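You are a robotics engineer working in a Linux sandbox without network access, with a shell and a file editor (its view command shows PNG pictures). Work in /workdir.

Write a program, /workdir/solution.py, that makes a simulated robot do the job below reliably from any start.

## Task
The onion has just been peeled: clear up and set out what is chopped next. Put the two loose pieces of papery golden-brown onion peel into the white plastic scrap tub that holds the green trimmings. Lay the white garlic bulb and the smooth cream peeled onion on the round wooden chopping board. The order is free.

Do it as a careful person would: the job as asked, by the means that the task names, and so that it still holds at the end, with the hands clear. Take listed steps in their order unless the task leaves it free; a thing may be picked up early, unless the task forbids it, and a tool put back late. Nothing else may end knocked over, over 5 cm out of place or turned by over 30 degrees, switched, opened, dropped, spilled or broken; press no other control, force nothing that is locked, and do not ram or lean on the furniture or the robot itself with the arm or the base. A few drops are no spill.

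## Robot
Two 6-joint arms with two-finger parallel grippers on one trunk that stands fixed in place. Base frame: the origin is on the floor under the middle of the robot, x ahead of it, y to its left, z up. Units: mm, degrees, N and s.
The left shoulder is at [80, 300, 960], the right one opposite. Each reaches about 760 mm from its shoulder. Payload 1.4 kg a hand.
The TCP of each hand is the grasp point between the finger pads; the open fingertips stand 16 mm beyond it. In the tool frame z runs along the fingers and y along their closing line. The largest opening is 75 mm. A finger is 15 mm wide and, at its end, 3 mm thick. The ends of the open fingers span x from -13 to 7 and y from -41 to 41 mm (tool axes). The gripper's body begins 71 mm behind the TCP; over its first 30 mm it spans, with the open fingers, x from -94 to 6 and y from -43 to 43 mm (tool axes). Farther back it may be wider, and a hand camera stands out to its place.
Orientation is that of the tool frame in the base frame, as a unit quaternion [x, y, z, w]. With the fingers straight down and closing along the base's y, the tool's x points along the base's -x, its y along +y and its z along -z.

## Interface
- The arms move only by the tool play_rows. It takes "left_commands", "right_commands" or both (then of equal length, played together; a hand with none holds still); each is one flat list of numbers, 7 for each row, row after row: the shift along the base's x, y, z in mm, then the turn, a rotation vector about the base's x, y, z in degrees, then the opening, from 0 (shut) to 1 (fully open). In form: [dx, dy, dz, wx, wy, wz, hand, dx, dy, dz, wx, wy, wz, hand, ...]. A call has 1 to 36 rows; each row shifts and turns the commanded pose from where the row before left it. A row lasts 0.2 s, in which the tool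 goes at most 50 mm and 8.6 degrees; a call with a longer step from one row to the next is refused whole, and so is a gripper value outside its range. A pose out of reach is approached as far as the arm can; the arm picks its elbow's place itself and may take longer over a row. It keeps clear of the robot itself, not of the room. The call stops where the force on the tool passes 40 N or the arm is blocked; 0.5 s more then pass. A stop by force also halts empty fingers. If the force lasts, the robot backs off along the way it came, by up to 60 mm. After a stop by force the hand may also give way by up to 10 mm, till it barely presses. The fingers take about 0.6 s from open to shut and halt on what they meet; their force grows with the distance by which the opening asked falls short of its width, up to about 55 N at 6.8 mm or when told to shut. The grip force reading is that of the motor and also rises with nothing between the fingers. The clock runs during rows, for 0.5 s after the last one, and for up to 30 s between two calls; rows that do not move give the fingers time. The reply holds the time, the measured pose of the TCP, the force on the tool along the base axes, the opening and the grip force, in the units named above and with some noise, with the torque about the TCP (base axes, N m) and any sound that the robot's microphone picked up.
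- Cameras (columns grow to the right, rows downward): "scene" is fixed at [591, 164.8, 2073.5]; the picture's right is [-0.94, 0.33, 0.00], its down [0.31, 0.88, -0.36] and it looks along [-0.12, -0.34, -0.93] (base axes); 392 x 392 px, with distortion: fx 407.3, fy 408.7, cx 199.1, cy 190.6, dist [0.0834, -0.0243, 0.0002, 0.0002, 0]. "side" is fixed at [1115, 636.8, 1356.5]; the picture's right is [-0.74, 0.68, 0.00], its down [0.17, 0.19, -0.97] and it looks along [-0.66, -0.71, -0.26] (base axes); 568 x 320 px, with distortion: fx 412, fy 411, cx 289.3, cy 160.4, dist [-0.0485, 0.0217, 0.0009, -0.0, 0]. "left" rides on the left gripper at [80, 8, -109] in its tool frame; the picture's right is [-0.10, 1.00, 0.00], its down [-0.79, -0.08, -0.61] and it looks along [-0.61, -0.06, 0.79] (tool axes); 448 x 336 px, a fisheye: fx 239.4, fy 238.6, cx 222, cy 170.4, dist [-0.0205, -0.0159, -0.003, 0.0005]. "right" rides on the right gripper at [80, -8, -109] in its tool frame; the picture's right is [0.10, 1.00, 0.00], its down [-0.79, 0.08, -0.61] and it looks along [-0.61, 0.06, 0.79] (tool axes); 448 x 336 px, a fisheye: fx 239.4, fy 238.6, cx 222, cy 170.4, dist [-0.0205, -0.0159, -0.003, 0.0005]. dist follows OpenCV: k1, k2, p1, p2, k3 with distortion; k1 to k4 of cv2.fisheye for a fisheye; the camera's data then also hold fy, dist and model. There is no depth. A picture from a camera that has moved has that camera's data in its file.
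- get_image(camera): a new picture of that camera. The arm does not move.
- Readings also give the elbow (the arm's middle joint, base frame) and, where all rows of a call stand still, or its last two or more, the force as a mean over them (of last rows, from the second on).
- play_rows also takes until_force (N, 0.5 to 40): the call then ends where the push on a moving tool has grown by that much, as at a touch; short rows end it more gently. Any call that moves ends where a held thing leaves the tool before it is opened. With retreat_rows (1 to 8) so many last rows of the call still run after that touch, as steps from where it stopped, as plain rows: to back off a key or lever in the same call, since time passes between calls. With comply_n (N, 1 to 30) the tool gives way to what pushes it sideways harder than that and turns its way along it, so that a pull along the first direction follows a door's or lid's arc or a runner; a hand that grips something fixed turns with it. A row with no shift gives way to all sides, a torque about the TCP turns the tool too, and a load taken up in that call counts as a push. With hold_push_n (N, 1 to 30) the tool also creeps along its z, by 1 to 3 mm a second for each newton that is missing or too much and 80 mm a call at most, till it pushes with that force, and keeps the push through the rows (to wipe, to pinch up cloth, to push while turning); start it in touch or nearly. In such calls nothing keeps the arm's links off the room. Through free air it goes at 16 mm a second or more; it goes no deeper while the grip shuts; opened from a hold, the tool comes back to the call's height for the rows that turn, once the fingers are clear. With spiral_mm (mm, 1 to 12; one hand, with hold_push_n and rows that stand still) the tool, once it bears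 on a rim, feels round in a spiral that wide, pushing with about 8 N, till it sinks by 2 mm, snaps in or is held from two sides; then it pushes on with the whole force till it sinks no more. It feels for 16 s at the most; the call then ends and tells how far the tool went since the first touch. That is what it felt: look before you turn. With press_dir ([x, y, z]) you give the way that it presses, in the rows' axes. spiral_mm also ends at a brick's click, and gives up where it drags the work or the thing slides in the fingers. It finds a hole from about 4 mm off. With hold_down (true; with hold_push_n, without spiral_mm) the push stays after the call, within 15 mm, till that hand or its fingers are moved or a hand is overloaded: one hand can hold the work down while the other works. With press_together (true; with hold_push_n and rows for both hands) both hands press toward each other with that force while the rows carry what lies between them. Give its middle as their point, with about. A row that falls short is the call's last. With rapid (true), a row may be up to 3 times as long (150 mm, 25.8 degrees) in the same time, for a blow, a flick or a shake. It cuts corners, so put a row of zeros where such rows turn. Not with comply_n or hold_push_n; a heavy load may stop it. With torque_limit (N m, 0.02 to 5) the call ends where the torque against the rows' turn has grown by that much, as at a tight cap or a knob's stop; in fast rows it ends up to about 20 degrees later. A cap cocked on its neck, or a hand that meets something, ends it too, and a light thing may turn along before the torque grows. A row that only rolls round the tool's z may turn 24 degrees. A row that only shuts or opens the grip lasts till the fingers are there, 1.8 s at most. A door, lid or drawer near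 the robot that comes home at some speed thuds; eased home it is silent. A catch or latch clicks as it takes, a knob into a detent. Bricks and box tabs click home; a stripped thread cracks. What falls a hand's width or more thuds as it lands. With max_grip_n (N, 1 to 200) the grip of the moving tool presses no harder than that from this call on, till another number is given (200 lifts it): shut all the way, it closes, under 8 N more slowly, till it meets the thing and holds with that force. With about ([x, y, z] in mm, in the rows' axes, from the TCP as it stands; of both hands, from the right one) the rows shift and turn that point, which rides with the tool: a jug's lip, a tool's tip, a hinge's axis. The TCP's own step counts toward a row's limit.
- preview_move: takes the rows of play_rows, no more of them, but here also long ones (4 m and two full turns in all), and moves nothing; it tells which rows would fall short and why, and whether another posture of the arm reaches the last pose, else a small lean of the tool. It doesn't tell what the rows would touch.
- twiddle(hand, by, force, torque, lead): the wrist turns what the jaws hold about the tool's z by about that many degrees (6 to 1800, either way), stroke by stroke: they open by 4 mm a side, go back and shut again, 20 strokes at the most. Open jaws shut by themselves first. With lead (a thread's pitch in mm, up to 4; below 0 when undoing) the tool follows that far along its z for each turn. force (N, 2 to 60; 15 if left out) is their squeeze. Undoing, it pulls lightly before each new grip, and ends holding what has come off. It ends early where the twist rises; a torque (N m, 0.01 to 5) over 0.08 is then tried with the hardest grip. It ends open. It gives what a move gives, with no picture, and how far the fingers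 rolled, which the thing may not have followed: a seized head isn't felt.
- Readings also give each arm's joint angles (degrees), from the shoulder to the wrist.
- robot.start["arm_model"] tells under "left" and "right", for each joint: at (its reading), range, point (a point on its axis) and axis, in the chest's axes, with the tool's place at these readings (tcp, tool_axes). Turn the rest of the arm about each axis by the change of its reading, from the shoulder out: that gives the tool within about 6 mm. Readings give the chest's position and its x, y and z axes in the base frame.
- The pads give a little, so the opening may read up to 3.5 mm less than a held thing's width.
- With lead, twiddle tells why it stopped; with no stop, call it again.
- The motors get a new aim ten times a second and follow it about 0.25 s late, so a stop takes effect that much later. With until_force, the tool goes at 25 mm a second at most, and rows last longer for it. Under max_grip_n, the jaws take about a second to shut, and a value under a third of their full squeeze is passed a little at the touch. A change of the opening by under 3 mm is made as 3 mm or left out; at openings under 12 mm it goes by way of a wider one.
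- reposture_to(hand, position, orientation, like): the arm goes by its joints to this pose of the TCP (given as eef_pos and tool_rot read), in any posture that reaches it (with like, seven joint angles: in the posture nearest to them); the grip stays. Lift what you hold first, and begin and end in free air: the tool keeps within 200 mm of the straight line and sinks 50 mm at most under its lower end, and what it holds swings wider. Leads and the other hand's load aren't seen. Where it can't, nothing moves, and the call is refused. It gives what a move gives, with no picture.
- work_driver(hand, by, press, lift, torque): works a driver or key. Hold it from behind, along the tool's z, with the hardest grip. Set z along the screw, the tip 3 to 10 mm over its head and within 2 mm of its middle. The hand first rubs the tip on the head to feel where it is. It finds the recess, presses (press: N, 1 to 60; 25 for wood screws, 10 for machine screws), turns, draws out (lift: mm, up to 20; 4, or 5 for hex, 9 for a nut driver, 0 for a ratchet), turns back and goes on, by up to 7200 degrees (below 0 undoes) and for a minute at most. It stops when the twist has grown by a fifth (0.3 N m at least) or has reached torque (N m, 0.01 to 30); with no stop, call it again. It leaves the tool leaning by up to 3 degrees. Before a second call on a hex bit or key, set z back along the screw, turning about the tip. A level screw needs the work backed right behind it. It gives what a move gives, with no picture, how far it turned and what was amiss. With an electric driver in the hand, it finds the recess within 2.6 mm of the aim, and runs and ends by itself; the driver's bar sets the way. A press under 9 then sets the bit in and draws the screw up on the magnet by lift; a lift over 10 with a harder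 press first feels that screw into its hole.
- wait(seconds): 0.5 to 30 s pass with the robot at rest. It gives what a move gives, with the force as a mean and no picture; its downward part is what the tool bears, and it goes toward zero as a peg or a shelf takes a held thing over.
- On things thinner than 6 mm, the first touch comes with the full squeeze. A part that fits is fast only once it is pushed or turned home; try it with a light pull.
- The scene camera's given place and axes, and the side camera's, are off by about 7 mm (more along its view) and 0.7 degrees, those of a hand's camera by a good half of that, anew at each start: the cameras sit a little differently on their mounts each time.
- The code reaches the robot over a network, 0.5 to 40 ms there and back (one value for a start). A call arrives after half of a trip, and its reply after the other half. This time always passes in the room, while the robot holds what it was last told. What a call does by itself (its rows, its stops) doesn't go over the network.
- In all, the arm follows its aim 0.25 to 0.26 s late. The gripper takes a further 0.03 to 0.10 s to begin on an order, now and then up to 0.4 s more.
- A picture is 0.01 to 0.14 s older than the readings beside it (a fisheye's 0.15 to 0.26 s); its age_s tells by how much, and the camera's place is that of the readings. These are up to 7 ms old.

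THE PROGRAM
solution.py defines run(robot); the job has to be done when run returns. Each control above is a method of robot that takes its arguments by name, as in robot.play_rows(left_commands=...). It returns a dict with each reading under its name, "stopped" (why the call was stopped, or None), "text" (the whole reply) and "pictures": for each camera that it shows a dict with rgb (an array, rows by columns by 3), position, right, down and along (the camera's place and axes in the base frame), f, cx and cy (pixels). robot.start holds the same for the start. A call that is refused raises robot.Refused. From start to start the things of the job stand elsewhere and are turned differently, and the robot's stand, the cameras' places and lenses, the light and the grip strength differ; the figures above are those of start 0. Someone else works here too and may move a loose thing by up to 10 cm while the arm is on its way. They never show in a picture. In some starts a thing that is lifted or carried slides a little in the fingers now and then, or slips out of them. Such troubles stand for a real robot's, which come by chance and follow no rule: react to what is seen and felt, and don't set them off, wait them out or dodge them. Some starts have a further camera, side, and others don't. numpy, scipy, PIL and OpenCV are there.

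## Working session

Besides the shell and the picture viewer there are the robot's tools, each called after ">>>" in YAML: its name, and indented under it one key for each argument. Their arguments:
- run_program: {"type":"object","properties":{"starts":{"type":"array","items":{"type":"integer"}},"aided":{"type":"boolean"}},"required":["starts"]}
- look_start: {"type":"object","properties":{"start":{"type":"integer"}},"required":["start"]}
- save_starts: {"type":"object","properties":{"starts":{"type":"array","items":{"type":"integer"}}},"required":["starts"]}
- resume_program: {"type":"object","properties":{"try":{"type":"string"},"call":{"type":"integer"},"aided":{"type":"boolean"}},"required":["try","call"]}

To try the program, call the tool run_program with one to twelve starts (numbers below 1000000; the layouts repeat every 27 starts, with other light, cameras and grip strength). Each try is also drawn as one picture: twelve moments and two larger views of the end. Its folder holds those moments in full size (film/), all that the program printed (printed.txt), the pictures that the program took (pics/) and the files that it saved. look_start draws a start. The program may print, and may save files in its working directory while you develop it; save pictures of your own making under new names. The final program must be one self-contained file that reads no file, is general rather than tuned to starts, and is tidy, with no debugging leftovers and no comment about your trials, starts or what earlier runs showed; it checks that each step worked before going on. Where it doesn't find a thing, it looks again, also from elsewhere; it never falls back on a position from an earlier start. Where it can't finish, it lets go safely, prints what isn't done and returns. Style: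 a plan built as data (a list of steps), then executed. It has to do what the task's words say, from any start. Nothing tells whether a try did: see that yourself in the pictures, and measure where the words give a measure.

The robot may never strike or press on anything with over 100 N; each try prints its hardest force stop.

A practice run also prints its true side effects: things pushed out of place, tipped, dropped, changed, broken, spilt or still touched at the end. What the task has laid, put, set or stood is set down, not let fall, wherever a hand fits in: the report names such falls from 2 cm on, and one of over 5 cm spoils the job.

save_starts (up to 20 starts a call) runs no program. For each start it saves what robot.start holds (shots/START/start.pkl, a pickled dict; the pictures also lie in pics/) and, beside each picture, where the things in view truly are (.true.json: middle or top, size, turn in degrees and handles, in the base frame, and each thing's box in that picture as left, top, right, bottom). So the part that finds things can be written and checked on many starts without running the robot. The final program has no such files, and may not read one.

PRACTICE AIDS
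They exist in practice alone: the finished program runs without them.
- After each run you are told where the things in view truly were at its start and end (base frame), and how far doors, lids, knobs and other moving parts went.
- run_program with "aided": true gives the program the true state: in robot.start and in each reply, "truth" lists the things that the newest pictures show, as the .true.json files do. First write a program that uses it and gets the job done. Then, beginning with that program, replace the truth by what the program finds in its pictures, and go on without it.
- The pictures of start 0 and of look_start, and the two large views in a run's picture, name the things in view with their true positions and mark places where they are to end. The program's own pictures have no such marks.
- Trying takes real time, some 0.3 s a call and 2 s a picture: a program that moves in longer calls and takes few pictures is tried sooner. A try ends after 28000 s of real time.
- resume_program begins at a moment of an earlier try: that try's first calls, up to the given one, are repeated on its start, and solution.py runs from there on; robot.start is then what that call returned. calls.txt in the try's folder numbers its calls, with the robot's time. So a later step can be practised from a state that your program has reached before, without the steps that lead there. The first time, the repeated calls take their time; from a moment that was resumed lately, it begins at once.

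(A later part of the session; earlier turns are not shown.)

```bash
cd /workdir; mkdir -p dev; cat > dev/common.py <<'E'
import pickle, json, glob, numpy as np, cv2
def load(s):
    st=pickle.load(open(f'/workdir/shots/{s}/start.pkl','rb'))
    return st
def truth(s,cam='scene'):
    return json.load(open(f'/workdir/shots/{s}/pics/000_{cam}.true.json'))['things']
def pics(st):
    return st['pictures'] if 'pictures' in st else st
def sheet(ims,cols,fn,scale=1,labels=None):
    h=max(i.shape[0] for i in ims); w=max(i.shape[1] for i in ims)
    rows=(len(ims)+cols-1)//cols
    H,W=int(h*scale),int(w*scale)
    out=np.zeros((rows*H,cols*W,3),np.uint8)
    for k,i in enumerate(ims):
        j=cv2.resize(i,None,fx=scale,fy=scale,interpolation=cv2.INTER_CUBIC if scale>1 else cv2.INTER_AREA)[:H,:W].copy()
        if labels is not None: cv2.putText(j,str(labels[k]),(4,16),0,0.55,(0,255,255),2)
        r,c=divmod(k,cols); out[r*H:r*H+j.shape[0],c*W:c*W+j.shape[1]]=j
    cv2.imwrite(fn,out[...,::-1])
E
cd dev; python3 -c "
from common import *
for s in range(40):
    st=load(s); P=pics(st)
    if s==0: print(st.keys())
    print(s,[(c,P[c]['rgb'].shape[:2]) for c in P if c in('scene','side','left','right')], P['scene']['position'],P['scene']['along'],P['scene']['f'],st['left_eef_pos'],st['right_eef_pos'],st['chest position'])
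for s in range(28):
    print(s,end=' ')
    for t in truth(s):
        if t['name'] in('onion peel','scrap tub','garlic bulb','round chopping board','peeled onion'): print(t['name'].split()[-1],[int(a) for a in t['centre']],int(t['yaw']),t['tilt'],'' if 'box' in t else 'HID',end=' | ')
    print()
for k in range(3):
    sheet([pics(load(s))['scene']['rgb'] for s in range(9*k,9*k+9)],3,f'/tmp/sc{k}.png',1.3,list(range(9*k,9*k+9)))
"
```

```text
dict_keys(['stopped', 'text', 't', 'left_eef_pos', 'left_tool_rot', 'left_contact_force', 'left_moment', 'left_width', 'left_gripper_force', 'left_joint angles', 'left_elbow', 'right_eef_pos', 'right_tool_rot', 'right_contact_force', 'right_moment', 'right_width', 'right_gripper_force', 'right_joint angles', 'right_elbow', 'chest position', 'chest axes', 'pictures', 'arm_model'])
0 [('scene', (392, 392)), ('right', (336, 448)), ('left', (336, 448)), ('side', (320, 568))] [ 591.   164.8 2073.5] [-0.121  -0.3439 -0.9312] 407.3 [305.0, 299.1, 1032.9] [238.1, -461.5, 1034.2] [0.0, -0.2, 960.0]
1 [('scene', (392, 392)), ('right', (336, 448)), ('left', (336, 448)), ('side', (320, 568))] [ 456.7  122.5 2148. ] [ 0.0613  0.0604 -0.9963] 287.5 [305.1, 300.1, 884.3] [302.5, -300.3, 884.1] [0.0, 0.1, 960.2]
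2 [('scene', (392, 392)), ('right', (336, 448)), ('left', (336, 448)), ('side', (320, 568))] [ 326.8  368.  2060. ] [-0.0146 -0.2585 -0.9659] 277.8 [305.1, 300.1, 883.9] [305.2, -300.2, 884.0] [-0.0, 0.1, 959.9]
3 [('scene', (392, 392)), ('right', (336, 448)), ('left', (336, 448)), ('side', (320, 568))] [ 704.9  283.7 1995.1] [-0.1945 -0.3839 -0.9027] 377.2 [296.6, 245.0, 888.3] [299.3, -244.7, 884.2] [0.1, -0.2, 960.2]
4 [('scene', (392, 392)), ('right', (336, 448)), ('left', (336, 448)), ('side', (320, 568))] [ 624.4  234.  2139.4] [-0.2426 -0.1346 -0.9608] 345.8 [306.7, 298.9, 884.8] [291.5, -375.3, 884.4] [0.0, 0.1, 960.0]
5 [('scene', (392, 392)), ('right', (336, 448)), ('left', (336, 448)), ('side', (320, 568))] [ 178.4  328.2 2072.3] [ 0.2334 -0.1371 -0.9627] 385.2 [305.9, 300.4, 884.2] [304.8, -299.9, 884.1] [0.0, -0.0, 960.0]
6 [('scene', (392, 392)), ('right', (336, 448)), ('left', (336, 448)), ('side', (320, 568))] [ 489.8  159.2 2026.2] [-0.0116 -0.1745 -0.9846] 315.8 [300.2, 246.7, 885.5] [306.6, -302.0, 884.4] [0.2, 0.1, 960.1]
7 [('scene', (392, 392)), ('right', (336, 448)), ('left', (336, 448)), ('side', (320, 568))] [ 859.9 -158.9 2028.4] [-0.3826  0.0657 -0.9216] 335.7 [303.6, 302.1, 1033.3] [236.5, -463.0, 1034.6] [-0.1, 0.0, 959.9]
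8 [('scene', (392, 392)), ('right', (336, 448)), ('left', (336, 448)), ('side', (320, 568))] [ 409.4   35.4 2192.2] [-0.001   0.0348 -0.9994] 327.0 [308.0, 301.2, 1033.2] [236.7, -463.4, 1034.6] [0.1, 0.1, 960.0]
9 [('scene', (392, 392)), ('right', (336, 448)), ('left', (336, 448)), ('side', (320, 568))] [ 275.9  416.2 2032.9] [ 0.0389 -0.3246 -0.945 ] 278.5 [306.8, 298.3, 884.9] [306.5, -300.1, 884.4] [0.0, -0.0, 960.2]
10 [('scene', (392, 392)), ('right', (336, 448)), ('left', (336, 448)), ('side', (320, 568))] [ 513.9  366.8 2086.7] [-0.0269 -0.2273 -0.9734] 344.7 [305.0, 298.1, 888.0] [305.9, -300.0, 884.4] [0.1, -0.2, 960.3]
11 [('scene', (392, 392)), ('right', (336, 448)), ('left', (336, 448)), ('side', (320, 568))] [ 286.2 -246.9 2109.3] [ 0.2127  0.0132 -0.977 ] 317.8 [306.4, 299.7, 885.9] [306.5, -300.4, 884.6] [0.0, 0.0, 960.1]
12 [('scene', (392, 392)), ('right', (336, 448)), ('left', (336, 448)), ('side', (320, 568))] [ 846.6 -250.2 2018.1] [-0.3783  0.0609 -0.9237] 278.8 [306.2, 300.8, 884.4] [305.2, -298.1, 884.1] [0.1, 0.1, 960.1]
13 [('scene', (392, 392)), ('right', (336, 448)), ('left', (336, 448)), ('side', (320, 568))] [ 415.8  100.  2139.7] [ 0.1009  0.066  -0.9927] 289.9 [306.7, 300.3, 884.6] [306.7, -302.1, 884.5] [0.1, 0.1, 960.2]
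14 [('scene', (392, 392)), ('right', (336, 448)), ('left', (336, 448)), ('side', (320, 568))] [ 297.4  388.1 2047.2] [ 0.0315 -0.3132 -0.9492] 270.1 [307.0, 298.9, 884.9] [307.1, -300.3, 884.5] [0.0, 0.2, 960.1]
15 [('scene', (392, 392)), ('right', (336, 448)), ('left', (336, 448)), ('side', (320, 568))] [ 357.1  113.1 2130.3] [ 0.1288  0.0269 -0.9913] 310.7 [306.2, 299.8, 884.5] [305.8, -300.3, 884.2] [-0.0, 0.0, 959.9]
16 [('scene', (392, 392)), ('right', (336, 448)), ('left', (336, 448)), ('side', (320, 568))] [ 656.8 -238.2 2067.4] [-0.2335  0.1803 -0.9555] 359.6 [307.1, 302.6, 884.5] [298.8, -246.6, 874.2] [0.0, 0.1, 960.1]
17 [('scene', (392, 392)), ('right', (336, 448)), ('left', (336, 448)), ('side', (320, 568))] [ 263.9  241.7 2081. ] [ 0.1227 -0.1196 -0.9852] 313.1 [305.3, 300.4, 885.4] [305.3, -300.2, 874.4] [-0.1, 0.1, 960.2]
18 [('scene', (392, 392)), ('right', (336, 448)), ('left', (336, 448)), ('side', (320, 568))] [ 575.6  244.6 2139.1] [-0.1788 -0.2034 -0.9626] 368.4 [306.7, 298.3, 884.2] [292.8, -377.7, 884.2] [-0.0, 0.0, 960.0]
19 [('scene', (392, 392)), ('right', (336, 448)), ('left', (336, 448)), ('side', (320, 568))] [ 709.   322.2 2001.6] [-0.2079 -0.377  -0.9026] 382.1 [306.2, 302.0, 884.8] [303.6, -302.1, 884.5] [-0.1, -0.1, 960.0]
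20 [('scene', (392, 392)), ('right', (336, 448)), ('left', (336, 448)), ('side', (320, 568))] [ 983.1  281.8 2065.9] [-0.4069 -0.0358 -0.9128] 397.8 [305.7, 300.6, 884.8] [306.4, -300.0, 884.3] [0.1, -0.0, 960.0]
21 [('scene', (392, 392)), ('right', (336, 448)), ('left', (336, 448)), ('side', (320, 568))] [ 335.   175.7 2089.9] [ 0.1621 -0.0425 -0.9859] 261.7 [303.1, 298.5, 887.0] [307.6, -300.4, 884.5] [0.1, -0.1, 959.9]
22 [('scene', (392, 392)), ('right', (336, 448)), ('left', (336, 448)), ('side', (320, 568))] [ 193.1  148.5 2085.1] [ 0.2321  0.0689 -0.9703] 368.0 [189.0, 623.3, 886.2] [306.1, -300.3, 884.6] [0.2, 0.0, 960.0]
23 [('scene', (392, 392)), ('right', (336, 448)), ('left', (336, 448)), ('side', (320, 568))] [ 777.8  319.7 2102.6] [-0.3268 -0.1651 -0.9306] 382.5 [306.7, 302.9, 885.0] [306.2, -297.4, 884.5] [0.0, -0.1, 960.0]
24 [('scene', (392, 392)), ('right', (336, 448)), ('left', (336, 448)), ('side', (320, 568))] [ 327.3 -237.4 2055.3] [ 0.044   0.1342 -0.99  ] 280.1 [304.8, 300.9, 886.7] [304.0, -298.6, 885.1] [0.1, -0.0, 960.0]
25 [('scene', (392, 392)), ('right', (336, 448)), ('left', (336, 448)), ('side', (320, 568))] [ 569.3  410.8 2339.9] [-0.027  -0.3371 -0.9411] 452.2 [299.1, 244.1, 885.2] [307.0, -302.2, 884.5] [-0.1, 0.1, 960.3]
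26 [('scene', (392, 392)), ('right', (336, 448)), ('left', (336, 448)), ('side', (320, 568))] [ 675.8 -211.1 2053.4] [-0.1824  0.0547 -0.9817] 306.1 [303.2, 302.5, 887.5] [305.9, -302.5, 884.5] [-0.1, 0.1, 960.0]
27 [('scene', (392, 392)), ('right', (336, 448)), ('left', (336, 448)), ('side', (320, 568))] [ 308.9 -239.9 2087.9] [ 0.0996  0.1004 -0.9899] 418.4 [305.2, 302.9, 1033.3] [236.9, -463.1, 1034.9] [0.0, 0.1, 960.0]
28 [('scene', (392, 392)), ('right', (336, 448)), ('left', (336, 448)), ('side', (320, 568))] [ 820.5  225.4 2126.3] [-0.2615 -0.0082 -0.9652] 365.3 [305.5, 300.3, 884.4] [302.6, -300.2, 884.3] [-0.1, -0.1, 960.0]
29 [('scene', (392, 392)), ('right', (336, 448)), ('left', (336, 448)), ('side', (320, 568))] [ 658.1  303.1 2096.3] [-0.2572 -0.2281 -0.9391] 383.2 [305.9, 298.1, 884.8] [305.5, -300.1, 884.6] [-0.1, -0.0, 960.0]
30 [('scene', (392, 392)), ('right', (336, 448)), ('left', (336, 448)), ('side', (320, 568))] [ 677.   112.8 2039.9] [-0.2725 -0.2223 -0.9361] 366.9 [295.7, 245.0, 888.4] [300.2, -244.1, 884.4] [-0.1, 0.1, 959.9]
31 [('scene', (392, 392)), ('right', (336, 448)), ('left', (336, 448)), ('side', (320, 568))] [ 493.4  303.1 2128.8] [-0.0264 -0.2237 -0.9743] 308.1 [306.7, 302.3, 884.1] [291.5, -375.6, 884.2] [0.1, -0.0, 960.0]
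32 [('scene', (392, 392)), ('right', (336, 448)), ('left', (336, 448)), ('side', (320, 568))] [ 373.6  -12.  2115.3] [ 0.0595  0.1631 -0.9848] 365.0 [306.0, 300.3, 884.6] [304.9, -300.0, 884.1] [-0.0, 0.0, 960.0]
33 [('scene', (392, 392)), ('right', (336, 448)), ('left', (336, 448)), ('side', (320, 568))] [ 551.8   68.  2040.3] [-0.0026 -0.111  -0.9938] 343.6 [299.8, 246.3, 885.6] [306.0, -298.0, 884.5] [-0.0, 0.2, 959.9]
34 [('scene', (392, 392)), ('right', (336, 448)), ('left', (336, 448)), ('side', (320, 568))] [ 708.9  -36.9 2085.4] [-0.1792 -0.0266 -0.9835] 335.1 [304.3, 302.1, 1033.1] [237.6, -461.6, 1034.3] [-0.1, -0.0, 960.2]
35 [('scene', (392, 392)), ('right', (336, 448)), ('left', (336, 448)), ('side', (320, 568))] [ 365.9  237.2 2179.2] [ 0.0864 -0.0847 -0.9927] 295.7 [308.0, 298.0, 1033.3] [236.9, -462.5, 1034.5] [0.0, -0.1, 960.0]
36 [('scene', (392, 392)), ('right', (336, 448)), ('left', (336, 448)), ('side', (320, 568))] [ 581.5  366.4 2087.8] [-0.1212 -0.273  -0.9543] 354.6 [307.4, 300.3, 885.2] [306.5, -300.2, 884.4] [0.0, 0.0, 960.1]
37 [('scene', (392, 392)), ('right', (336, 448)), ('left', (336, 448)), ('side', (320, 568))] [ 443.   128.4 2103.7] [ 0.0455  0.0154 -0.9988] 327.8 [302.4, 299.8, 887.5] [306.1, -300.0, 884.4] [0.1, 0.1, 960.0]
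38 [('scene', (392, 392)), ('right', (336, 448)), ('left', (336, 448)), ('side', (320, 568))] [ 618.3 -377.1 2132.5] [-0.1158  0.074  -0.9905] 296.2 [306.5, 302.3, 886.0] [306.5, -302.0, 884.8] [0.0, 0.0, 959.9]
39 [('scene', (392, 392)), ('right', (336, 448)), ('left', (336, 448)), ('side', (320, 568))] [ 906.  -197.7 2009.4] [-0.3683  0.0387 -0.9289] 300.4 [306.3, 297.9, 885.0] [306.1, -302.3, 884.4] [-0.1, -0.1, 960.0]
0 peel [453, -6, 950] 140 36  | tub [439, -497, 952] -108 0  | peel [570, -79, 951] -90 0  | bulb [370, 210, 936] -90 0  | board [586, 50, 925] -155 0  | onion [462, -232, 936] -89 21  | 
1 peel [578, 411, 950] 137 36  | tub [478, -86, 952] -162 0  | peel [575, 275, 951] -158 0  | bulb [420, 560, 936] -90 0  | board [636, 400, 925] -155 0  | onion [512, 118, 936] -89 21  | 
2 peel [534, 322, 950] -137 36  | tub [445, -139, 952] 123 0  | peel [499, 207, 951] -101 0  | bulb [420, 460, 936] -90 0  | board [636, 300, 925] -155 0  | onion [512, 18, 936] -89 21  | 
3 peel [555, 107, 950] 8 36  | tub [456, -357, 952] 155 0  | peel [570, -39, 951] 164 0  | bulb [420, 260, 936] -90 0  | board [636, 100, 925] -155 0  | onion [512, -182, 936] -89 21  | 
4 peel [473, 227, 950] 38 36  | tub [435, -259, 952] -86 0  | peel [588, 167, 951] 57 0  | bulb [420, 460, 936] -90 0  | board [636, 300, 925] -155 0  | onion [512, 18, 936] -89 21  | 
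5 peel [585, 417, 950] -45 36  | tub [496, -5, 952] 176 0  | peel [594, 275, 951] 176 0  | bulb [420, 560, 936] -90 0  | board [636, 400, 925] -155 0  | onion [512, 118, 936] -89 21  | 
6 peel [526, 109, 950] -132 36  | tub [498, -349, 952] 173 0  | peel [524, -9, 951] 14 0  | bulb [420, 260, 936] -90 0  | board [636, 100, 925] -155 0  | onion [512, -182, 936] -89 21  | 
7 peel [457, 159, 950] -79 36  | tub [439, -301, 952] -27 0  | peel [506, 62, 951] 169 0  | bulb [370, 310, 936] -90 0  | board [586, 150, 925] -155 0  | onion [462, -132, 936] -89 21  | 
8 peel [576, 319, 950] 121 36  | tub [402, -136, 952] -32 0  | peel [519, 215, 951] -175 0  | bulb [370, 510, 936] -90 0  | board [586, 350, 925] -155 0  | onion [462, 68, 936] -89 21  | 
9 peel [483, 195, 950] -124 36  | tub [451, -158, 952] 15 0  | peel [618, 252, 951] -9 0  | bulb [420, 460, 936] -90 0  | board [636, 300, 925] -155 0  | onion [512, 18, 936] -89 21  | 
10 peel [533, 163, 950] 90 36  | tub [433, -116, 952] -163 0  | peel [525, 235, 951] 1 0  | bulb [420, 460, 936] -90 0  | board [636, 300, 925] -155 0  | onion [512, 18, 936] -89 21  | 
11 peel [544, -142, 950] -97 36  | tub [491, -621, 952] 10 0  | peel [620, -229, 951] -90 0  | bulb [420, 60, 936] -90 0  | board [636, -100, 925] -155 0  | onion [512, -382, 936] -89 21  | 
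12 peel [492, 112, 950] 155 36  | tub [483, -395, 952] 137 0  | peel [542, 21, 951] 135 0  | bulb [420, 310, 936] -90 0  | board [636, 150, 925] -155 0  | onion [512, -132, 936] -89 21  | 
13 peel [614, 371, 950] 8 36  | tub [467, -125, 952] -121 0  | peel [532, 266, 951] -106 0  | bulb [420, 560, 936] -90 0  | board [636, 400, 925] -155 0  | onion [512, 118, 936] -89 21  | 
14 peel [512, 175, 950] -177 36  | tub [475, -197, 952] -138 0  | peel [544, 252, 951] 176 0  | bulb [420, 460, 936] -90 0  | board [636, 300, 925] -155 0  | onion [512, 18, 936] -89 21  | 
15 peel [543, 267, 950] -89 36  | tub [447, -133, 952] -33 0  | peel [618, 371, 951] -148 0  | bulb [420, 560, 936] -90 0  | board [636, 400, 925] -155 0  | onion [512, 118, 936] -89 21  | 
16 peel [482, 314, 950] 125 36  | tub [457, -238, 952] -100 0  | peel [599, 264, 951] 113 0  | bulb [420, 460, 936] -90 0  | board [636, 300, 925] -155 0  | onion [512, 18, 936] -89 21  | 
17 peel [482, 189, 950] 170 36  | tub [454, -218, 952] 107 0  | peel [592, 161, 951] -84 0  | bulb [420, 460, 936] -90 0  | board [636, 300, 925] -155 0  | onion [512, 18, 936] -89 21  | 
18 peel [459, 248, 950] -59 36  | tub [450, -255, 952] -39 0  | peel [620, 171, 951] -90 0  | bulb [420, 460, 936] -90 0  | board [636, 300, 925] -155 0  | onion [512, 18, 936] -89 21  | 
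19 peel [588, 137, 950] 161 36  | tub [470, -294, 952] 150 0  | peel [514, 34, 951] -22 0  | bulb [420, 310, 936] -90 0  | board [636, 150, 925] -155 0  | onion [512, -132, 936] -89 21  | 
20 peel [514, 279, 950] -35 36  | tub [459, -27, 952] 141 0  | peel [620, 271, 951] -90 0  | bulb [420, 560, 936] -90 0  | board [636, 400, 925] -155 0  | onion [512, 118, 936] -89 21  | 
21 peel [484, 189, 950] -20 36  | tub [465, -197, 952] -56 0  | peel [603, 276, 951] 133 0  | bulb [420, 460, 936] -90 0  | board [636, 300, 925] -155 0  | onion [512, 18, 936] -89 21  | 
22 peel [526, 411, 950] -126 36  | tub [445, -53, 952] 151 0  | peel [578, 264, 951] -53 0  | bulb [420, 560, 936] -90 0  | board [636, 400, 925] -155 0  | onion [512, 118, 936] -89 21  | 
23 peel [482, 296, 950] -178 36  | tub [460, -234, 952] 58 0  | peel [613, 256, 951] -90 0  | bulb [420, 460, 936] -90 0  | board [636, 300, 925] -155 0  | onion [512, 18, 936] -89 21  | 
24 peel [480, -15, 950] 101 36  | tub [453, -463, 952] 133 0  | peel [544, -129, 951] 71 0  | bulb [420, 160, 936] -90 0  | board [636, 0, 925] -155 0  | onion [512, -282, 936] -89 21  | 
25 peel [455, 63, 950] -67 36  | tub [491, -393, 952] -120 0  | peel [509, -31, 951] 131 0  | bulb [420, 260, 936] -90 0  | board [636, 100, 925] -155 0  | onion [512, -182, 936] -89 21  | 
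26 peel [510, 90, 950] -88 36  | tub [482, -393, 952] 87 0  | peel [508, 11, 951] 7 0  | bulb [420, 310, 936] -90 0  | board [636, 150, 925] -155 0  | onion [512, -132, 936] -89 21  | 
27 peel [453, -6, 950] 140 36  | tub [439, -497, 952] -108 0  | peel [570, -79, 951] -90 0  | bulb [370, 210, 936] -90 0  | board [586, 50, 925] -155 0  | onion [462, -232, 936] -89 21  | 
```

View /tmp/sc0.png

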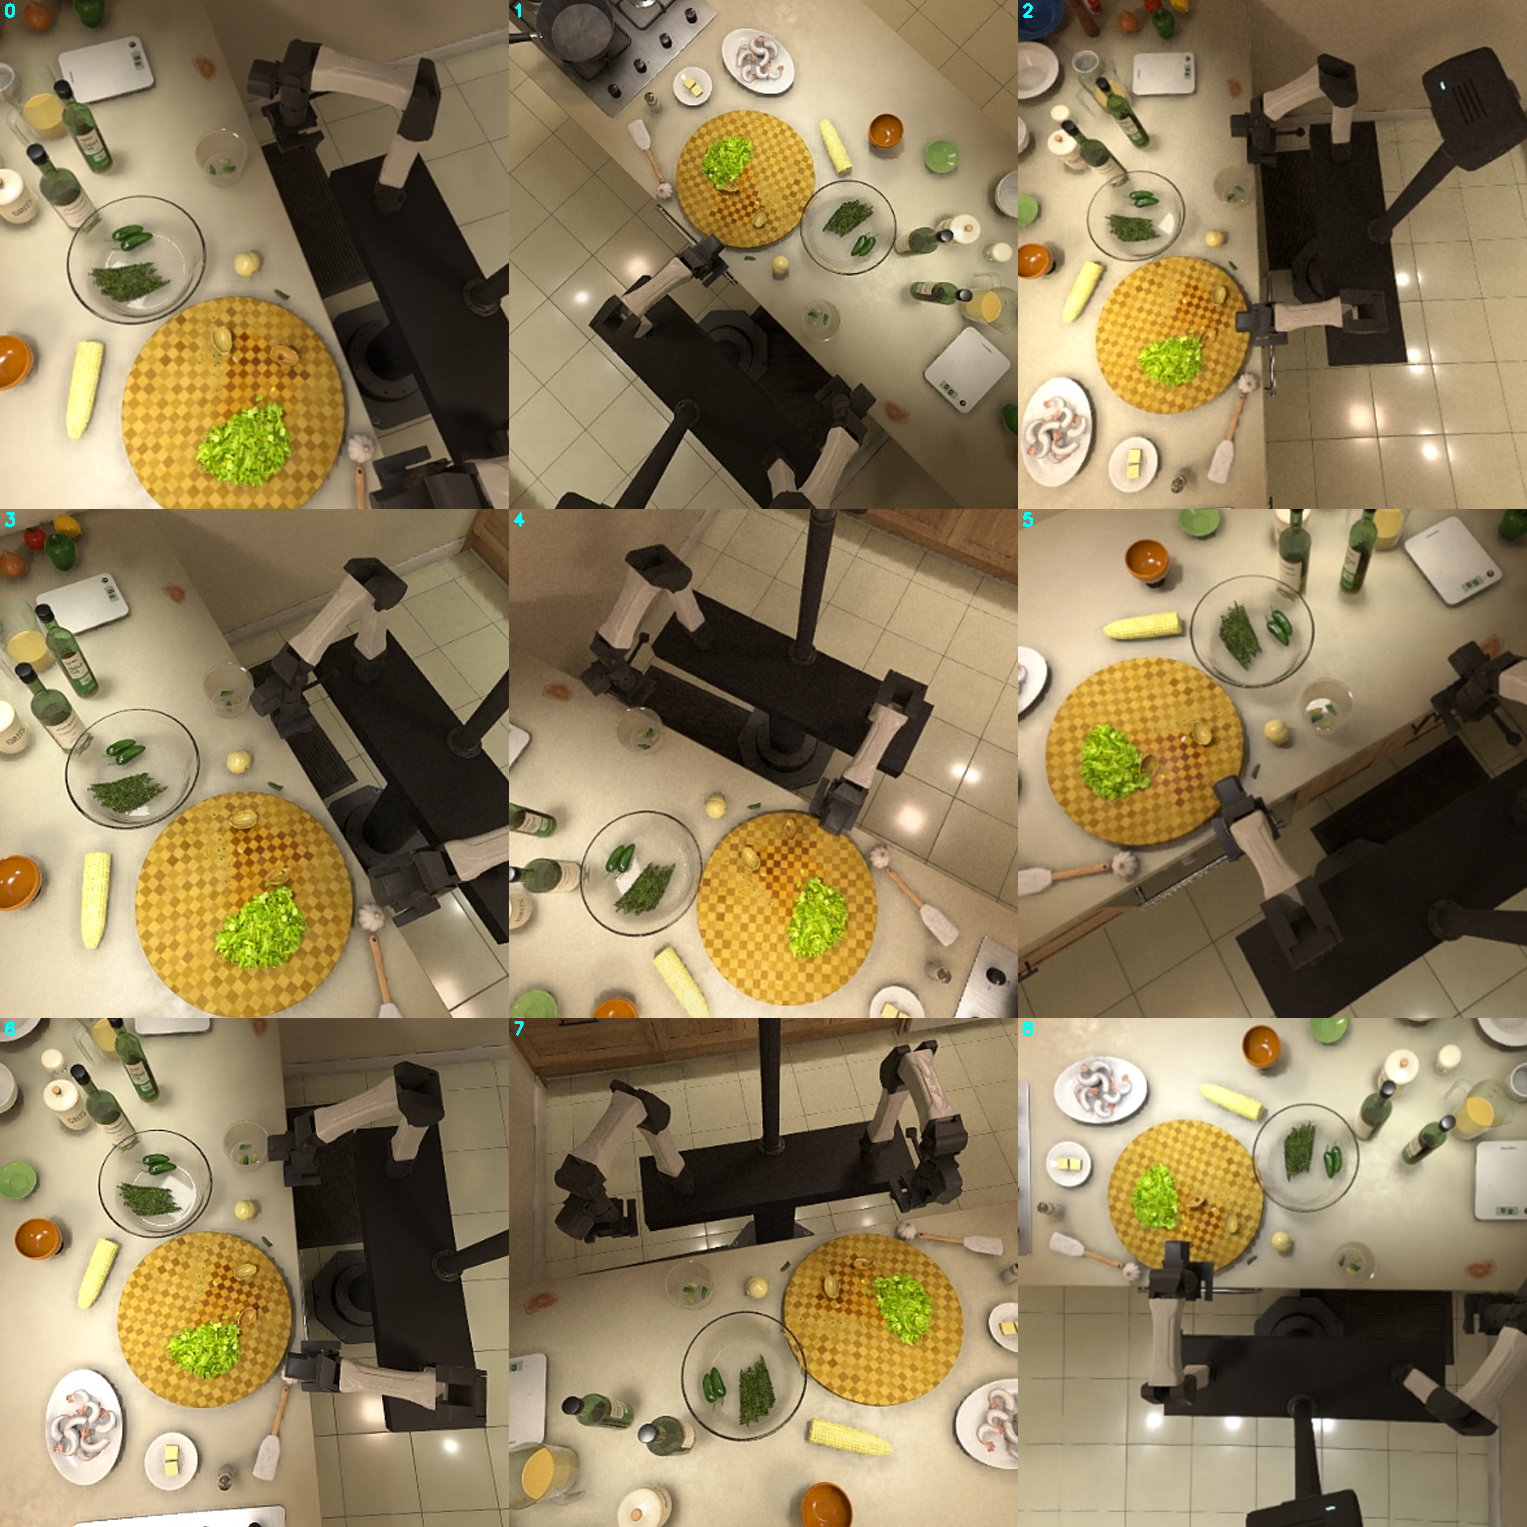

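View /tmp/sc1.png

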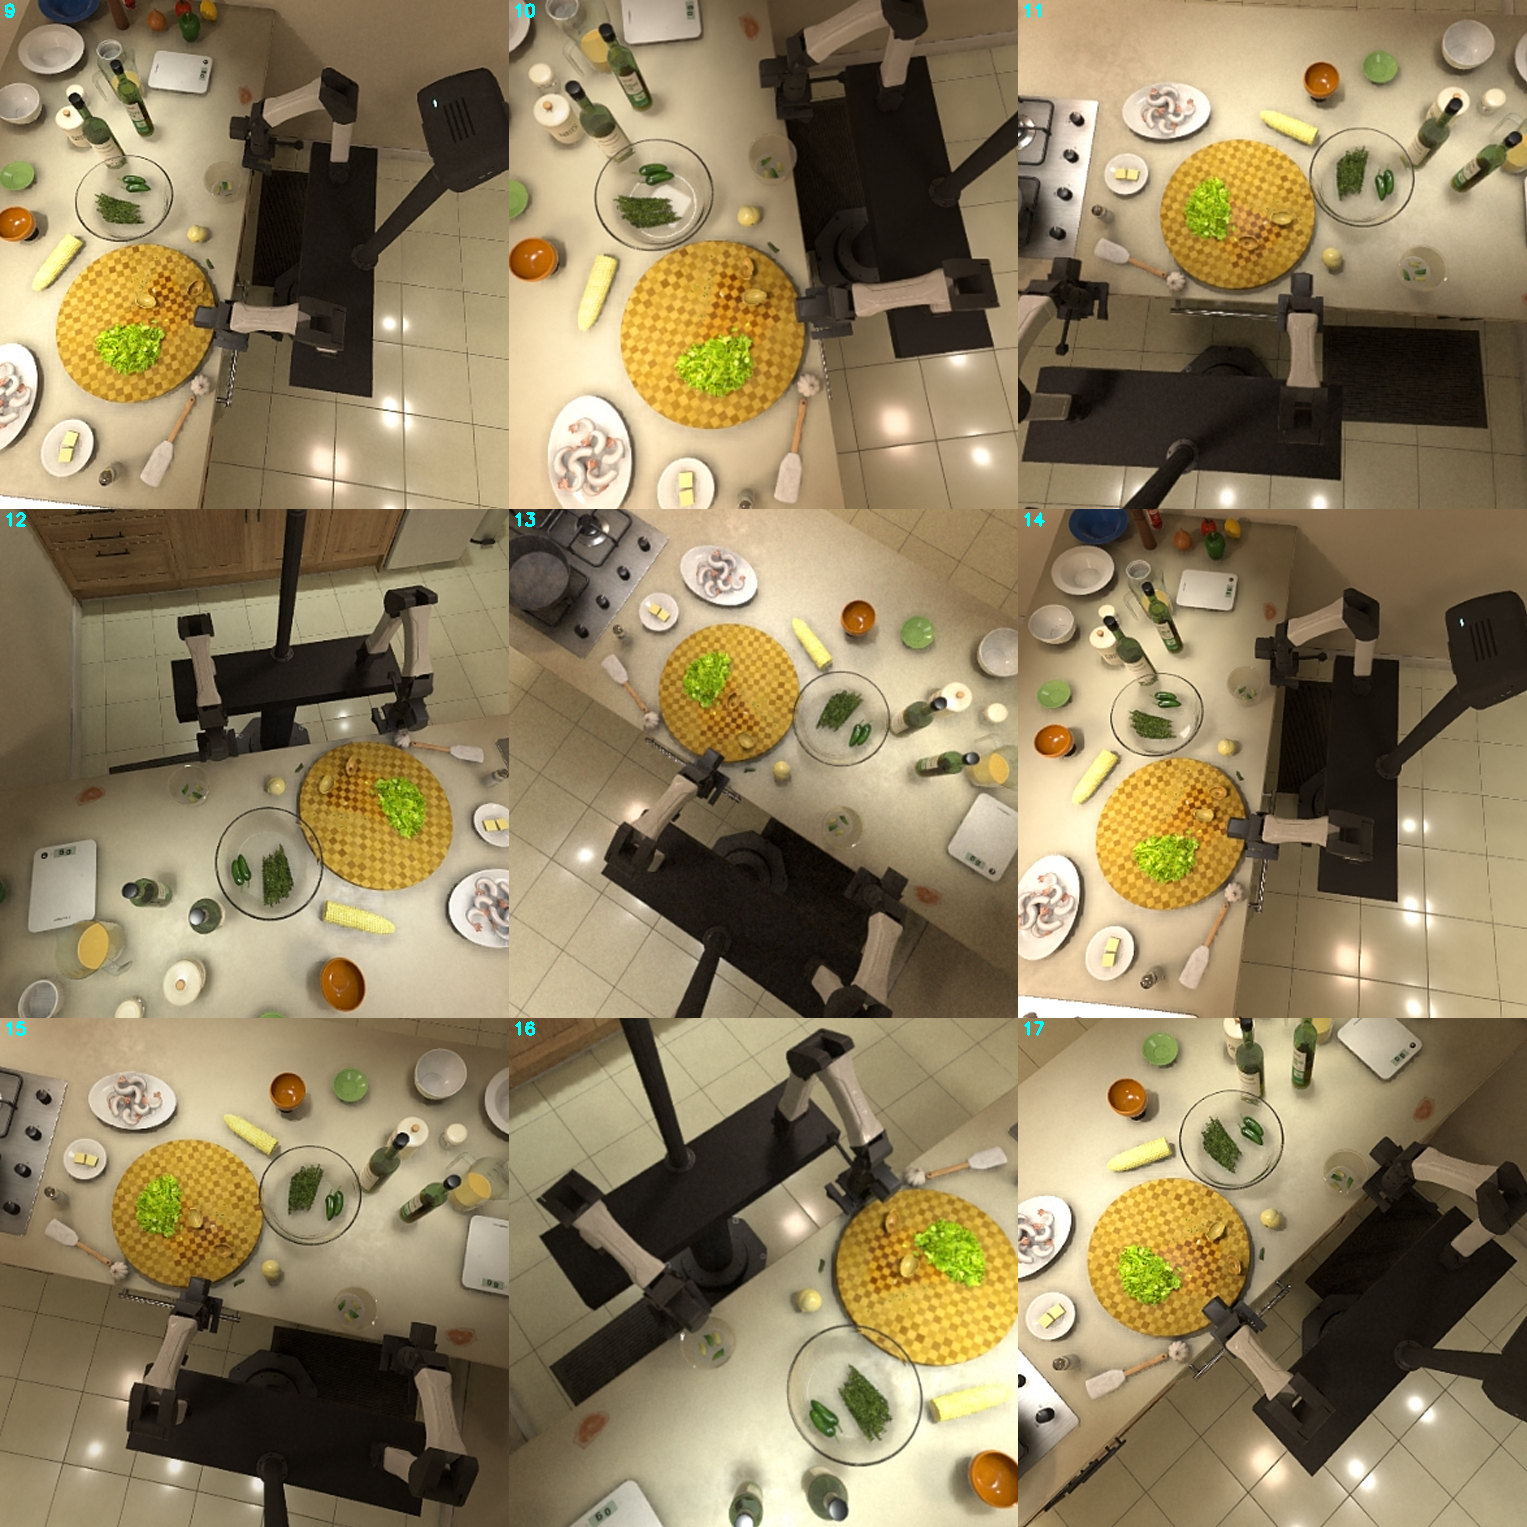

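View /tmp/sc2.png

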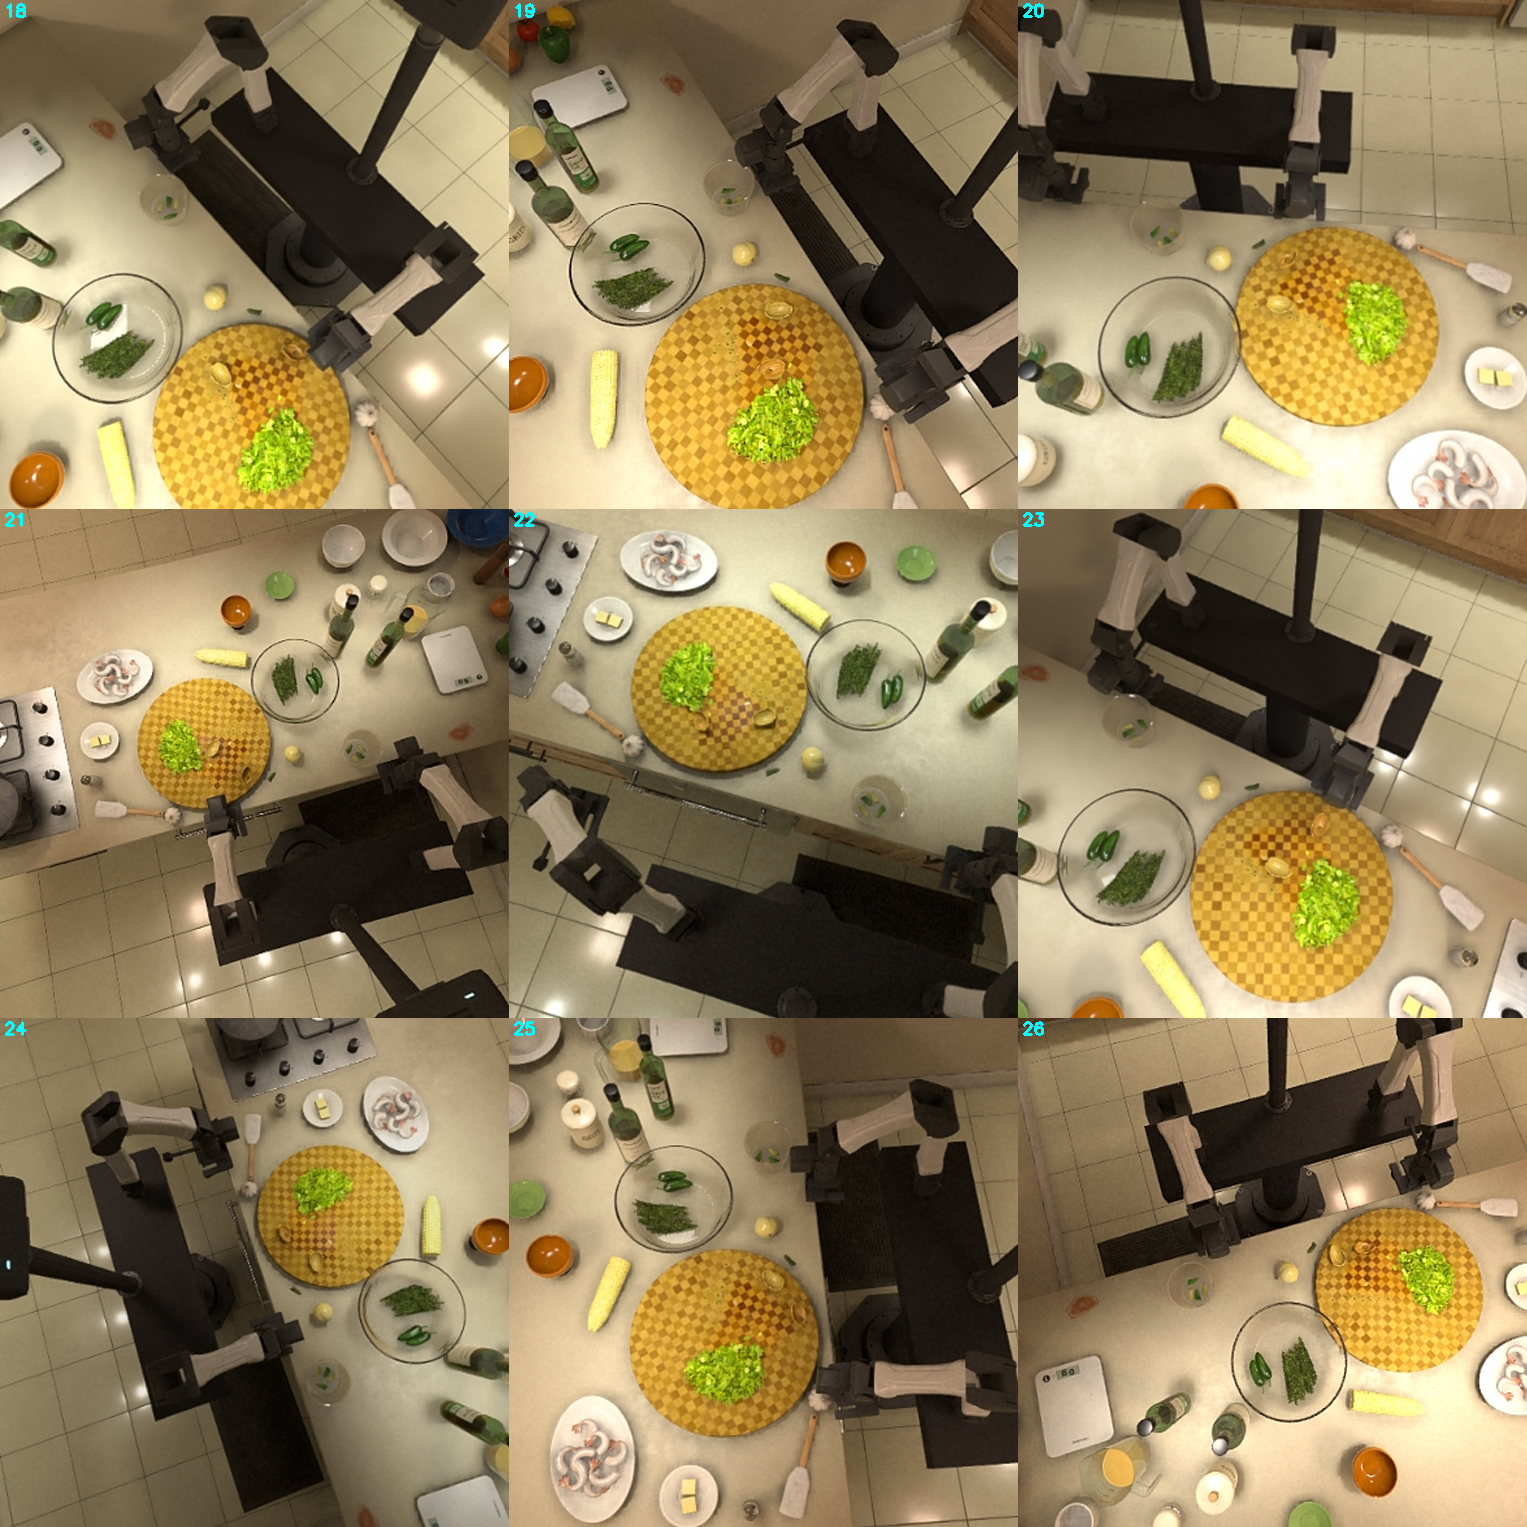

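```bash
cd /workdir/dev; cat >> common.py <<'E'
def project(p,X):
    X=np.asarray(X,float); sh=X.shape[:-1]
    R=np.array([p['right'],p['down'],p['along']]); c=(X.reshape(-1,3)-p['position'])@R.T
    d=np.asarray(p['dist'])
    if p['model']=='fisheye':
        r=np.hypot(c[:,0],c[:,1])+1e-9; th=np.arctan2(r,c[:,2]); t2=th*th
        td=th*(1+d[0]*t2+d[1]*t2**2+d[2]*t2**3+d[3]*t2**4)
        x=c[:,0]/r*td; y=c[:,1]/r*td
    else:
        x=c[:,0]/c[:,2]; y=c[:,1]/c[:,2]; r2=x*x+y*y; k=1+d[0]*r2+d[1]*r2*r2+d[4]*r2**3
        x,y=x*k+2*d[2]*x*y+d[3]*(r2+2*x*x), y*k+d[2]*(r2+2*y*y)+2*d[3]*x*y
    return np.stack([x*p['f']+p['cx'],y*p['fy']+p['cy']],-1).reshape(sh+(2,))
def ortho(p,c,half,z,res):
    n=int(2*half/res); a=(np.arange(n)-(n-1)/2)*res
    X=np.stack(np.broadcast_arrays(c[0]-a[:,None],c[1]-a[None,:],z),-1)
    uv=project(p,X).astype(np.float32)
    return cv2.remap(p['rgb'],uv[...,0],uv[...,1],cv2.INTER_CUBIC)
E
python3 -c "
from common import *
ims=[];L=[]
for s in [0,1,2,6,12,21,22,25,15]:
    p=pics(load(s))['scene']; b=[t for t in truth(s) if 'board' in t['name']][0]['centre']
    ims.append(ortho(p,b,250,940,1.0)); L.append(s)
sheet(ims,3,'/tmp/a.png',1,L)
sheet([pics(load(s))['side']['rgb'] for s in range(1,7)],2,'/tmp/b.png',1.3,list(range(1,7)))
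for t in truth(1): print(t)
"
```

```text
{'name': 'onion peel', 'centre': [578.0, 411.0, 950.0], 'size': [62.0, 41.0, 21.0], 'yaw': 137.0, 'tilt': 36, 'foot_top_z': [922.0, 977.0], 'box': [164, 140, 177, 148]}
{'name': 'scrap tub', 'centre': [478.0, -86.0, 952.0], 'size': [128.0, 125.0, 85.0], 'yaw': -162.0, 'tilt': 0, 'foot_top_z': [910.0, 995.0], 'box': [223, 229, 257, 263]}
{'name': 'onion peel', 'centre': [575.0, 275.0, 951.0], 'size': [62.0, 41.0, 21.0], 'yaw': -158.0, 'tilt': 0, 'foot_top_z': [940.0, 961.0], 'box': [187, 160, 197, 174]}
{'name': 'garlic bulb', 'centre': [420.0, 560.0, 936.0], 'size': [56.0, 56.0, 51.0], 'yaw': -90.0, 'tilt': 0, 'foot_top_z': [910.0, 961.0], 'box': [113, 141, 126, 154]}
{'name': 'round chopping board', 'centre': [636.0, 400.0, 925.0], 'size': [457.0, 457.0, 30.0], 'yaw': -155.0, 'tilt': 0, 'foot_top_z': [910.0, 940.0], 'box': [128, 84, 236, 191]}
{'name': 'peeled onion', 'centre': [512.0, 118.0, 936.0], 'size': [58.0, 61.0, 57.0], 'yaw': -89.0, 'tilt': 21, 'foot_top_z': [895.0, 978.0], 'box': [202, 197, 216, 212]}
{'name': 'green onion trimming', 'centre': [460.0, 206.0, 912.0], 'size': [36.0, 12.0, 5.0], 'yaw': -55.0, 'tilt': 0, 'foot_top_z': [910.0, 915.0], 'box': [181, 197, 190, 200]}
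{'name': 'dishwasher start button', 'centre': [392.0, 170.0, 771.0], 'handles': [[390.0, 170.0, 771.0]], 'moves': 'slides', 'axis': [1.0, 0.0, 0.0], 'now': -0.0, 'shut_open': [0.0, 2.0]}
{'name': 'dishwasher program dial', 'centre': [383.0, 450.0, 777.0], 'handles': [[380.0, 450.0, 777.0]], 'moves': 'turns', 'axis': [1.0, 0.0, 0.0], 'pivot': [394.0, 450.0, 777.0], 'now': 0.0, 'shut_open': [0.0, 240.0]}
{'name': 'dishwasher power button', 'centre': [392.0, 510.0, 771.0], 'handles': [[390.0, 510.0, 771.0]], 'moves': 'slides', 'axis': [1.0, 0.0, 0.0], 'now': -0.0, 'shut_open': [0.0, 2.0]}
{'name': 'green onion trimming', 'centre': [457.0, -89.0, 916.0], 'size': [32.0, 12.0, 5.0], 'yaw': -77.0, 'tilt': 0, 'foot_top_z': [914.0, 919.0], 'box': [231, 246, 238, 251]}
{'name': 'green onion trimming', 'centre': [491.0, -110.0, 916.0], 'size': [32.0, 12.0, 5.0], 'yaw': -152.0, 'tilt': 0, 'foot_top_z': [914.0, 919.0], 'box': [241, 241, 246, 250]}
{'name': 'green onion trimming', 'centre': [474.0, -70.0, 916.0], 'size': [32.0, 12.0, 5.0], 'yaw': -67.0, 'tilt': 0, 'foot_top_z': [914.0, 919.0], 'box': [230, 239, 238, 245]}
{'name': 'green onion trimming', 'centre': [492.0, -69.0, 916.0], 'size': [32.0, 12.0, 5.0], 'yaw': -82.0, 'tilt': 0, 'foot_top_z': [914.0, 919.0], 'box': [232, 236, 240, 242]}
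{'name': 'kitchen scale tare button', 'centre': [604.0, -575.0, 929.0], 'handles': [[604.0, -575.0, 931.0]], 'moves': 'slides', 'axis': [0.0, 0.0, -1.0], 'now': -0.0, 'shut_open': [0.0, 2.0]}
{'name': 'bag of flour', 'centre': [619.0, -335.0, 614.0], 'size': [121.0, 81.0, 188.0], 'yaw': -85.0, 'tilt': 0, 'foot_top_z': [520.0, 708.0]}
```

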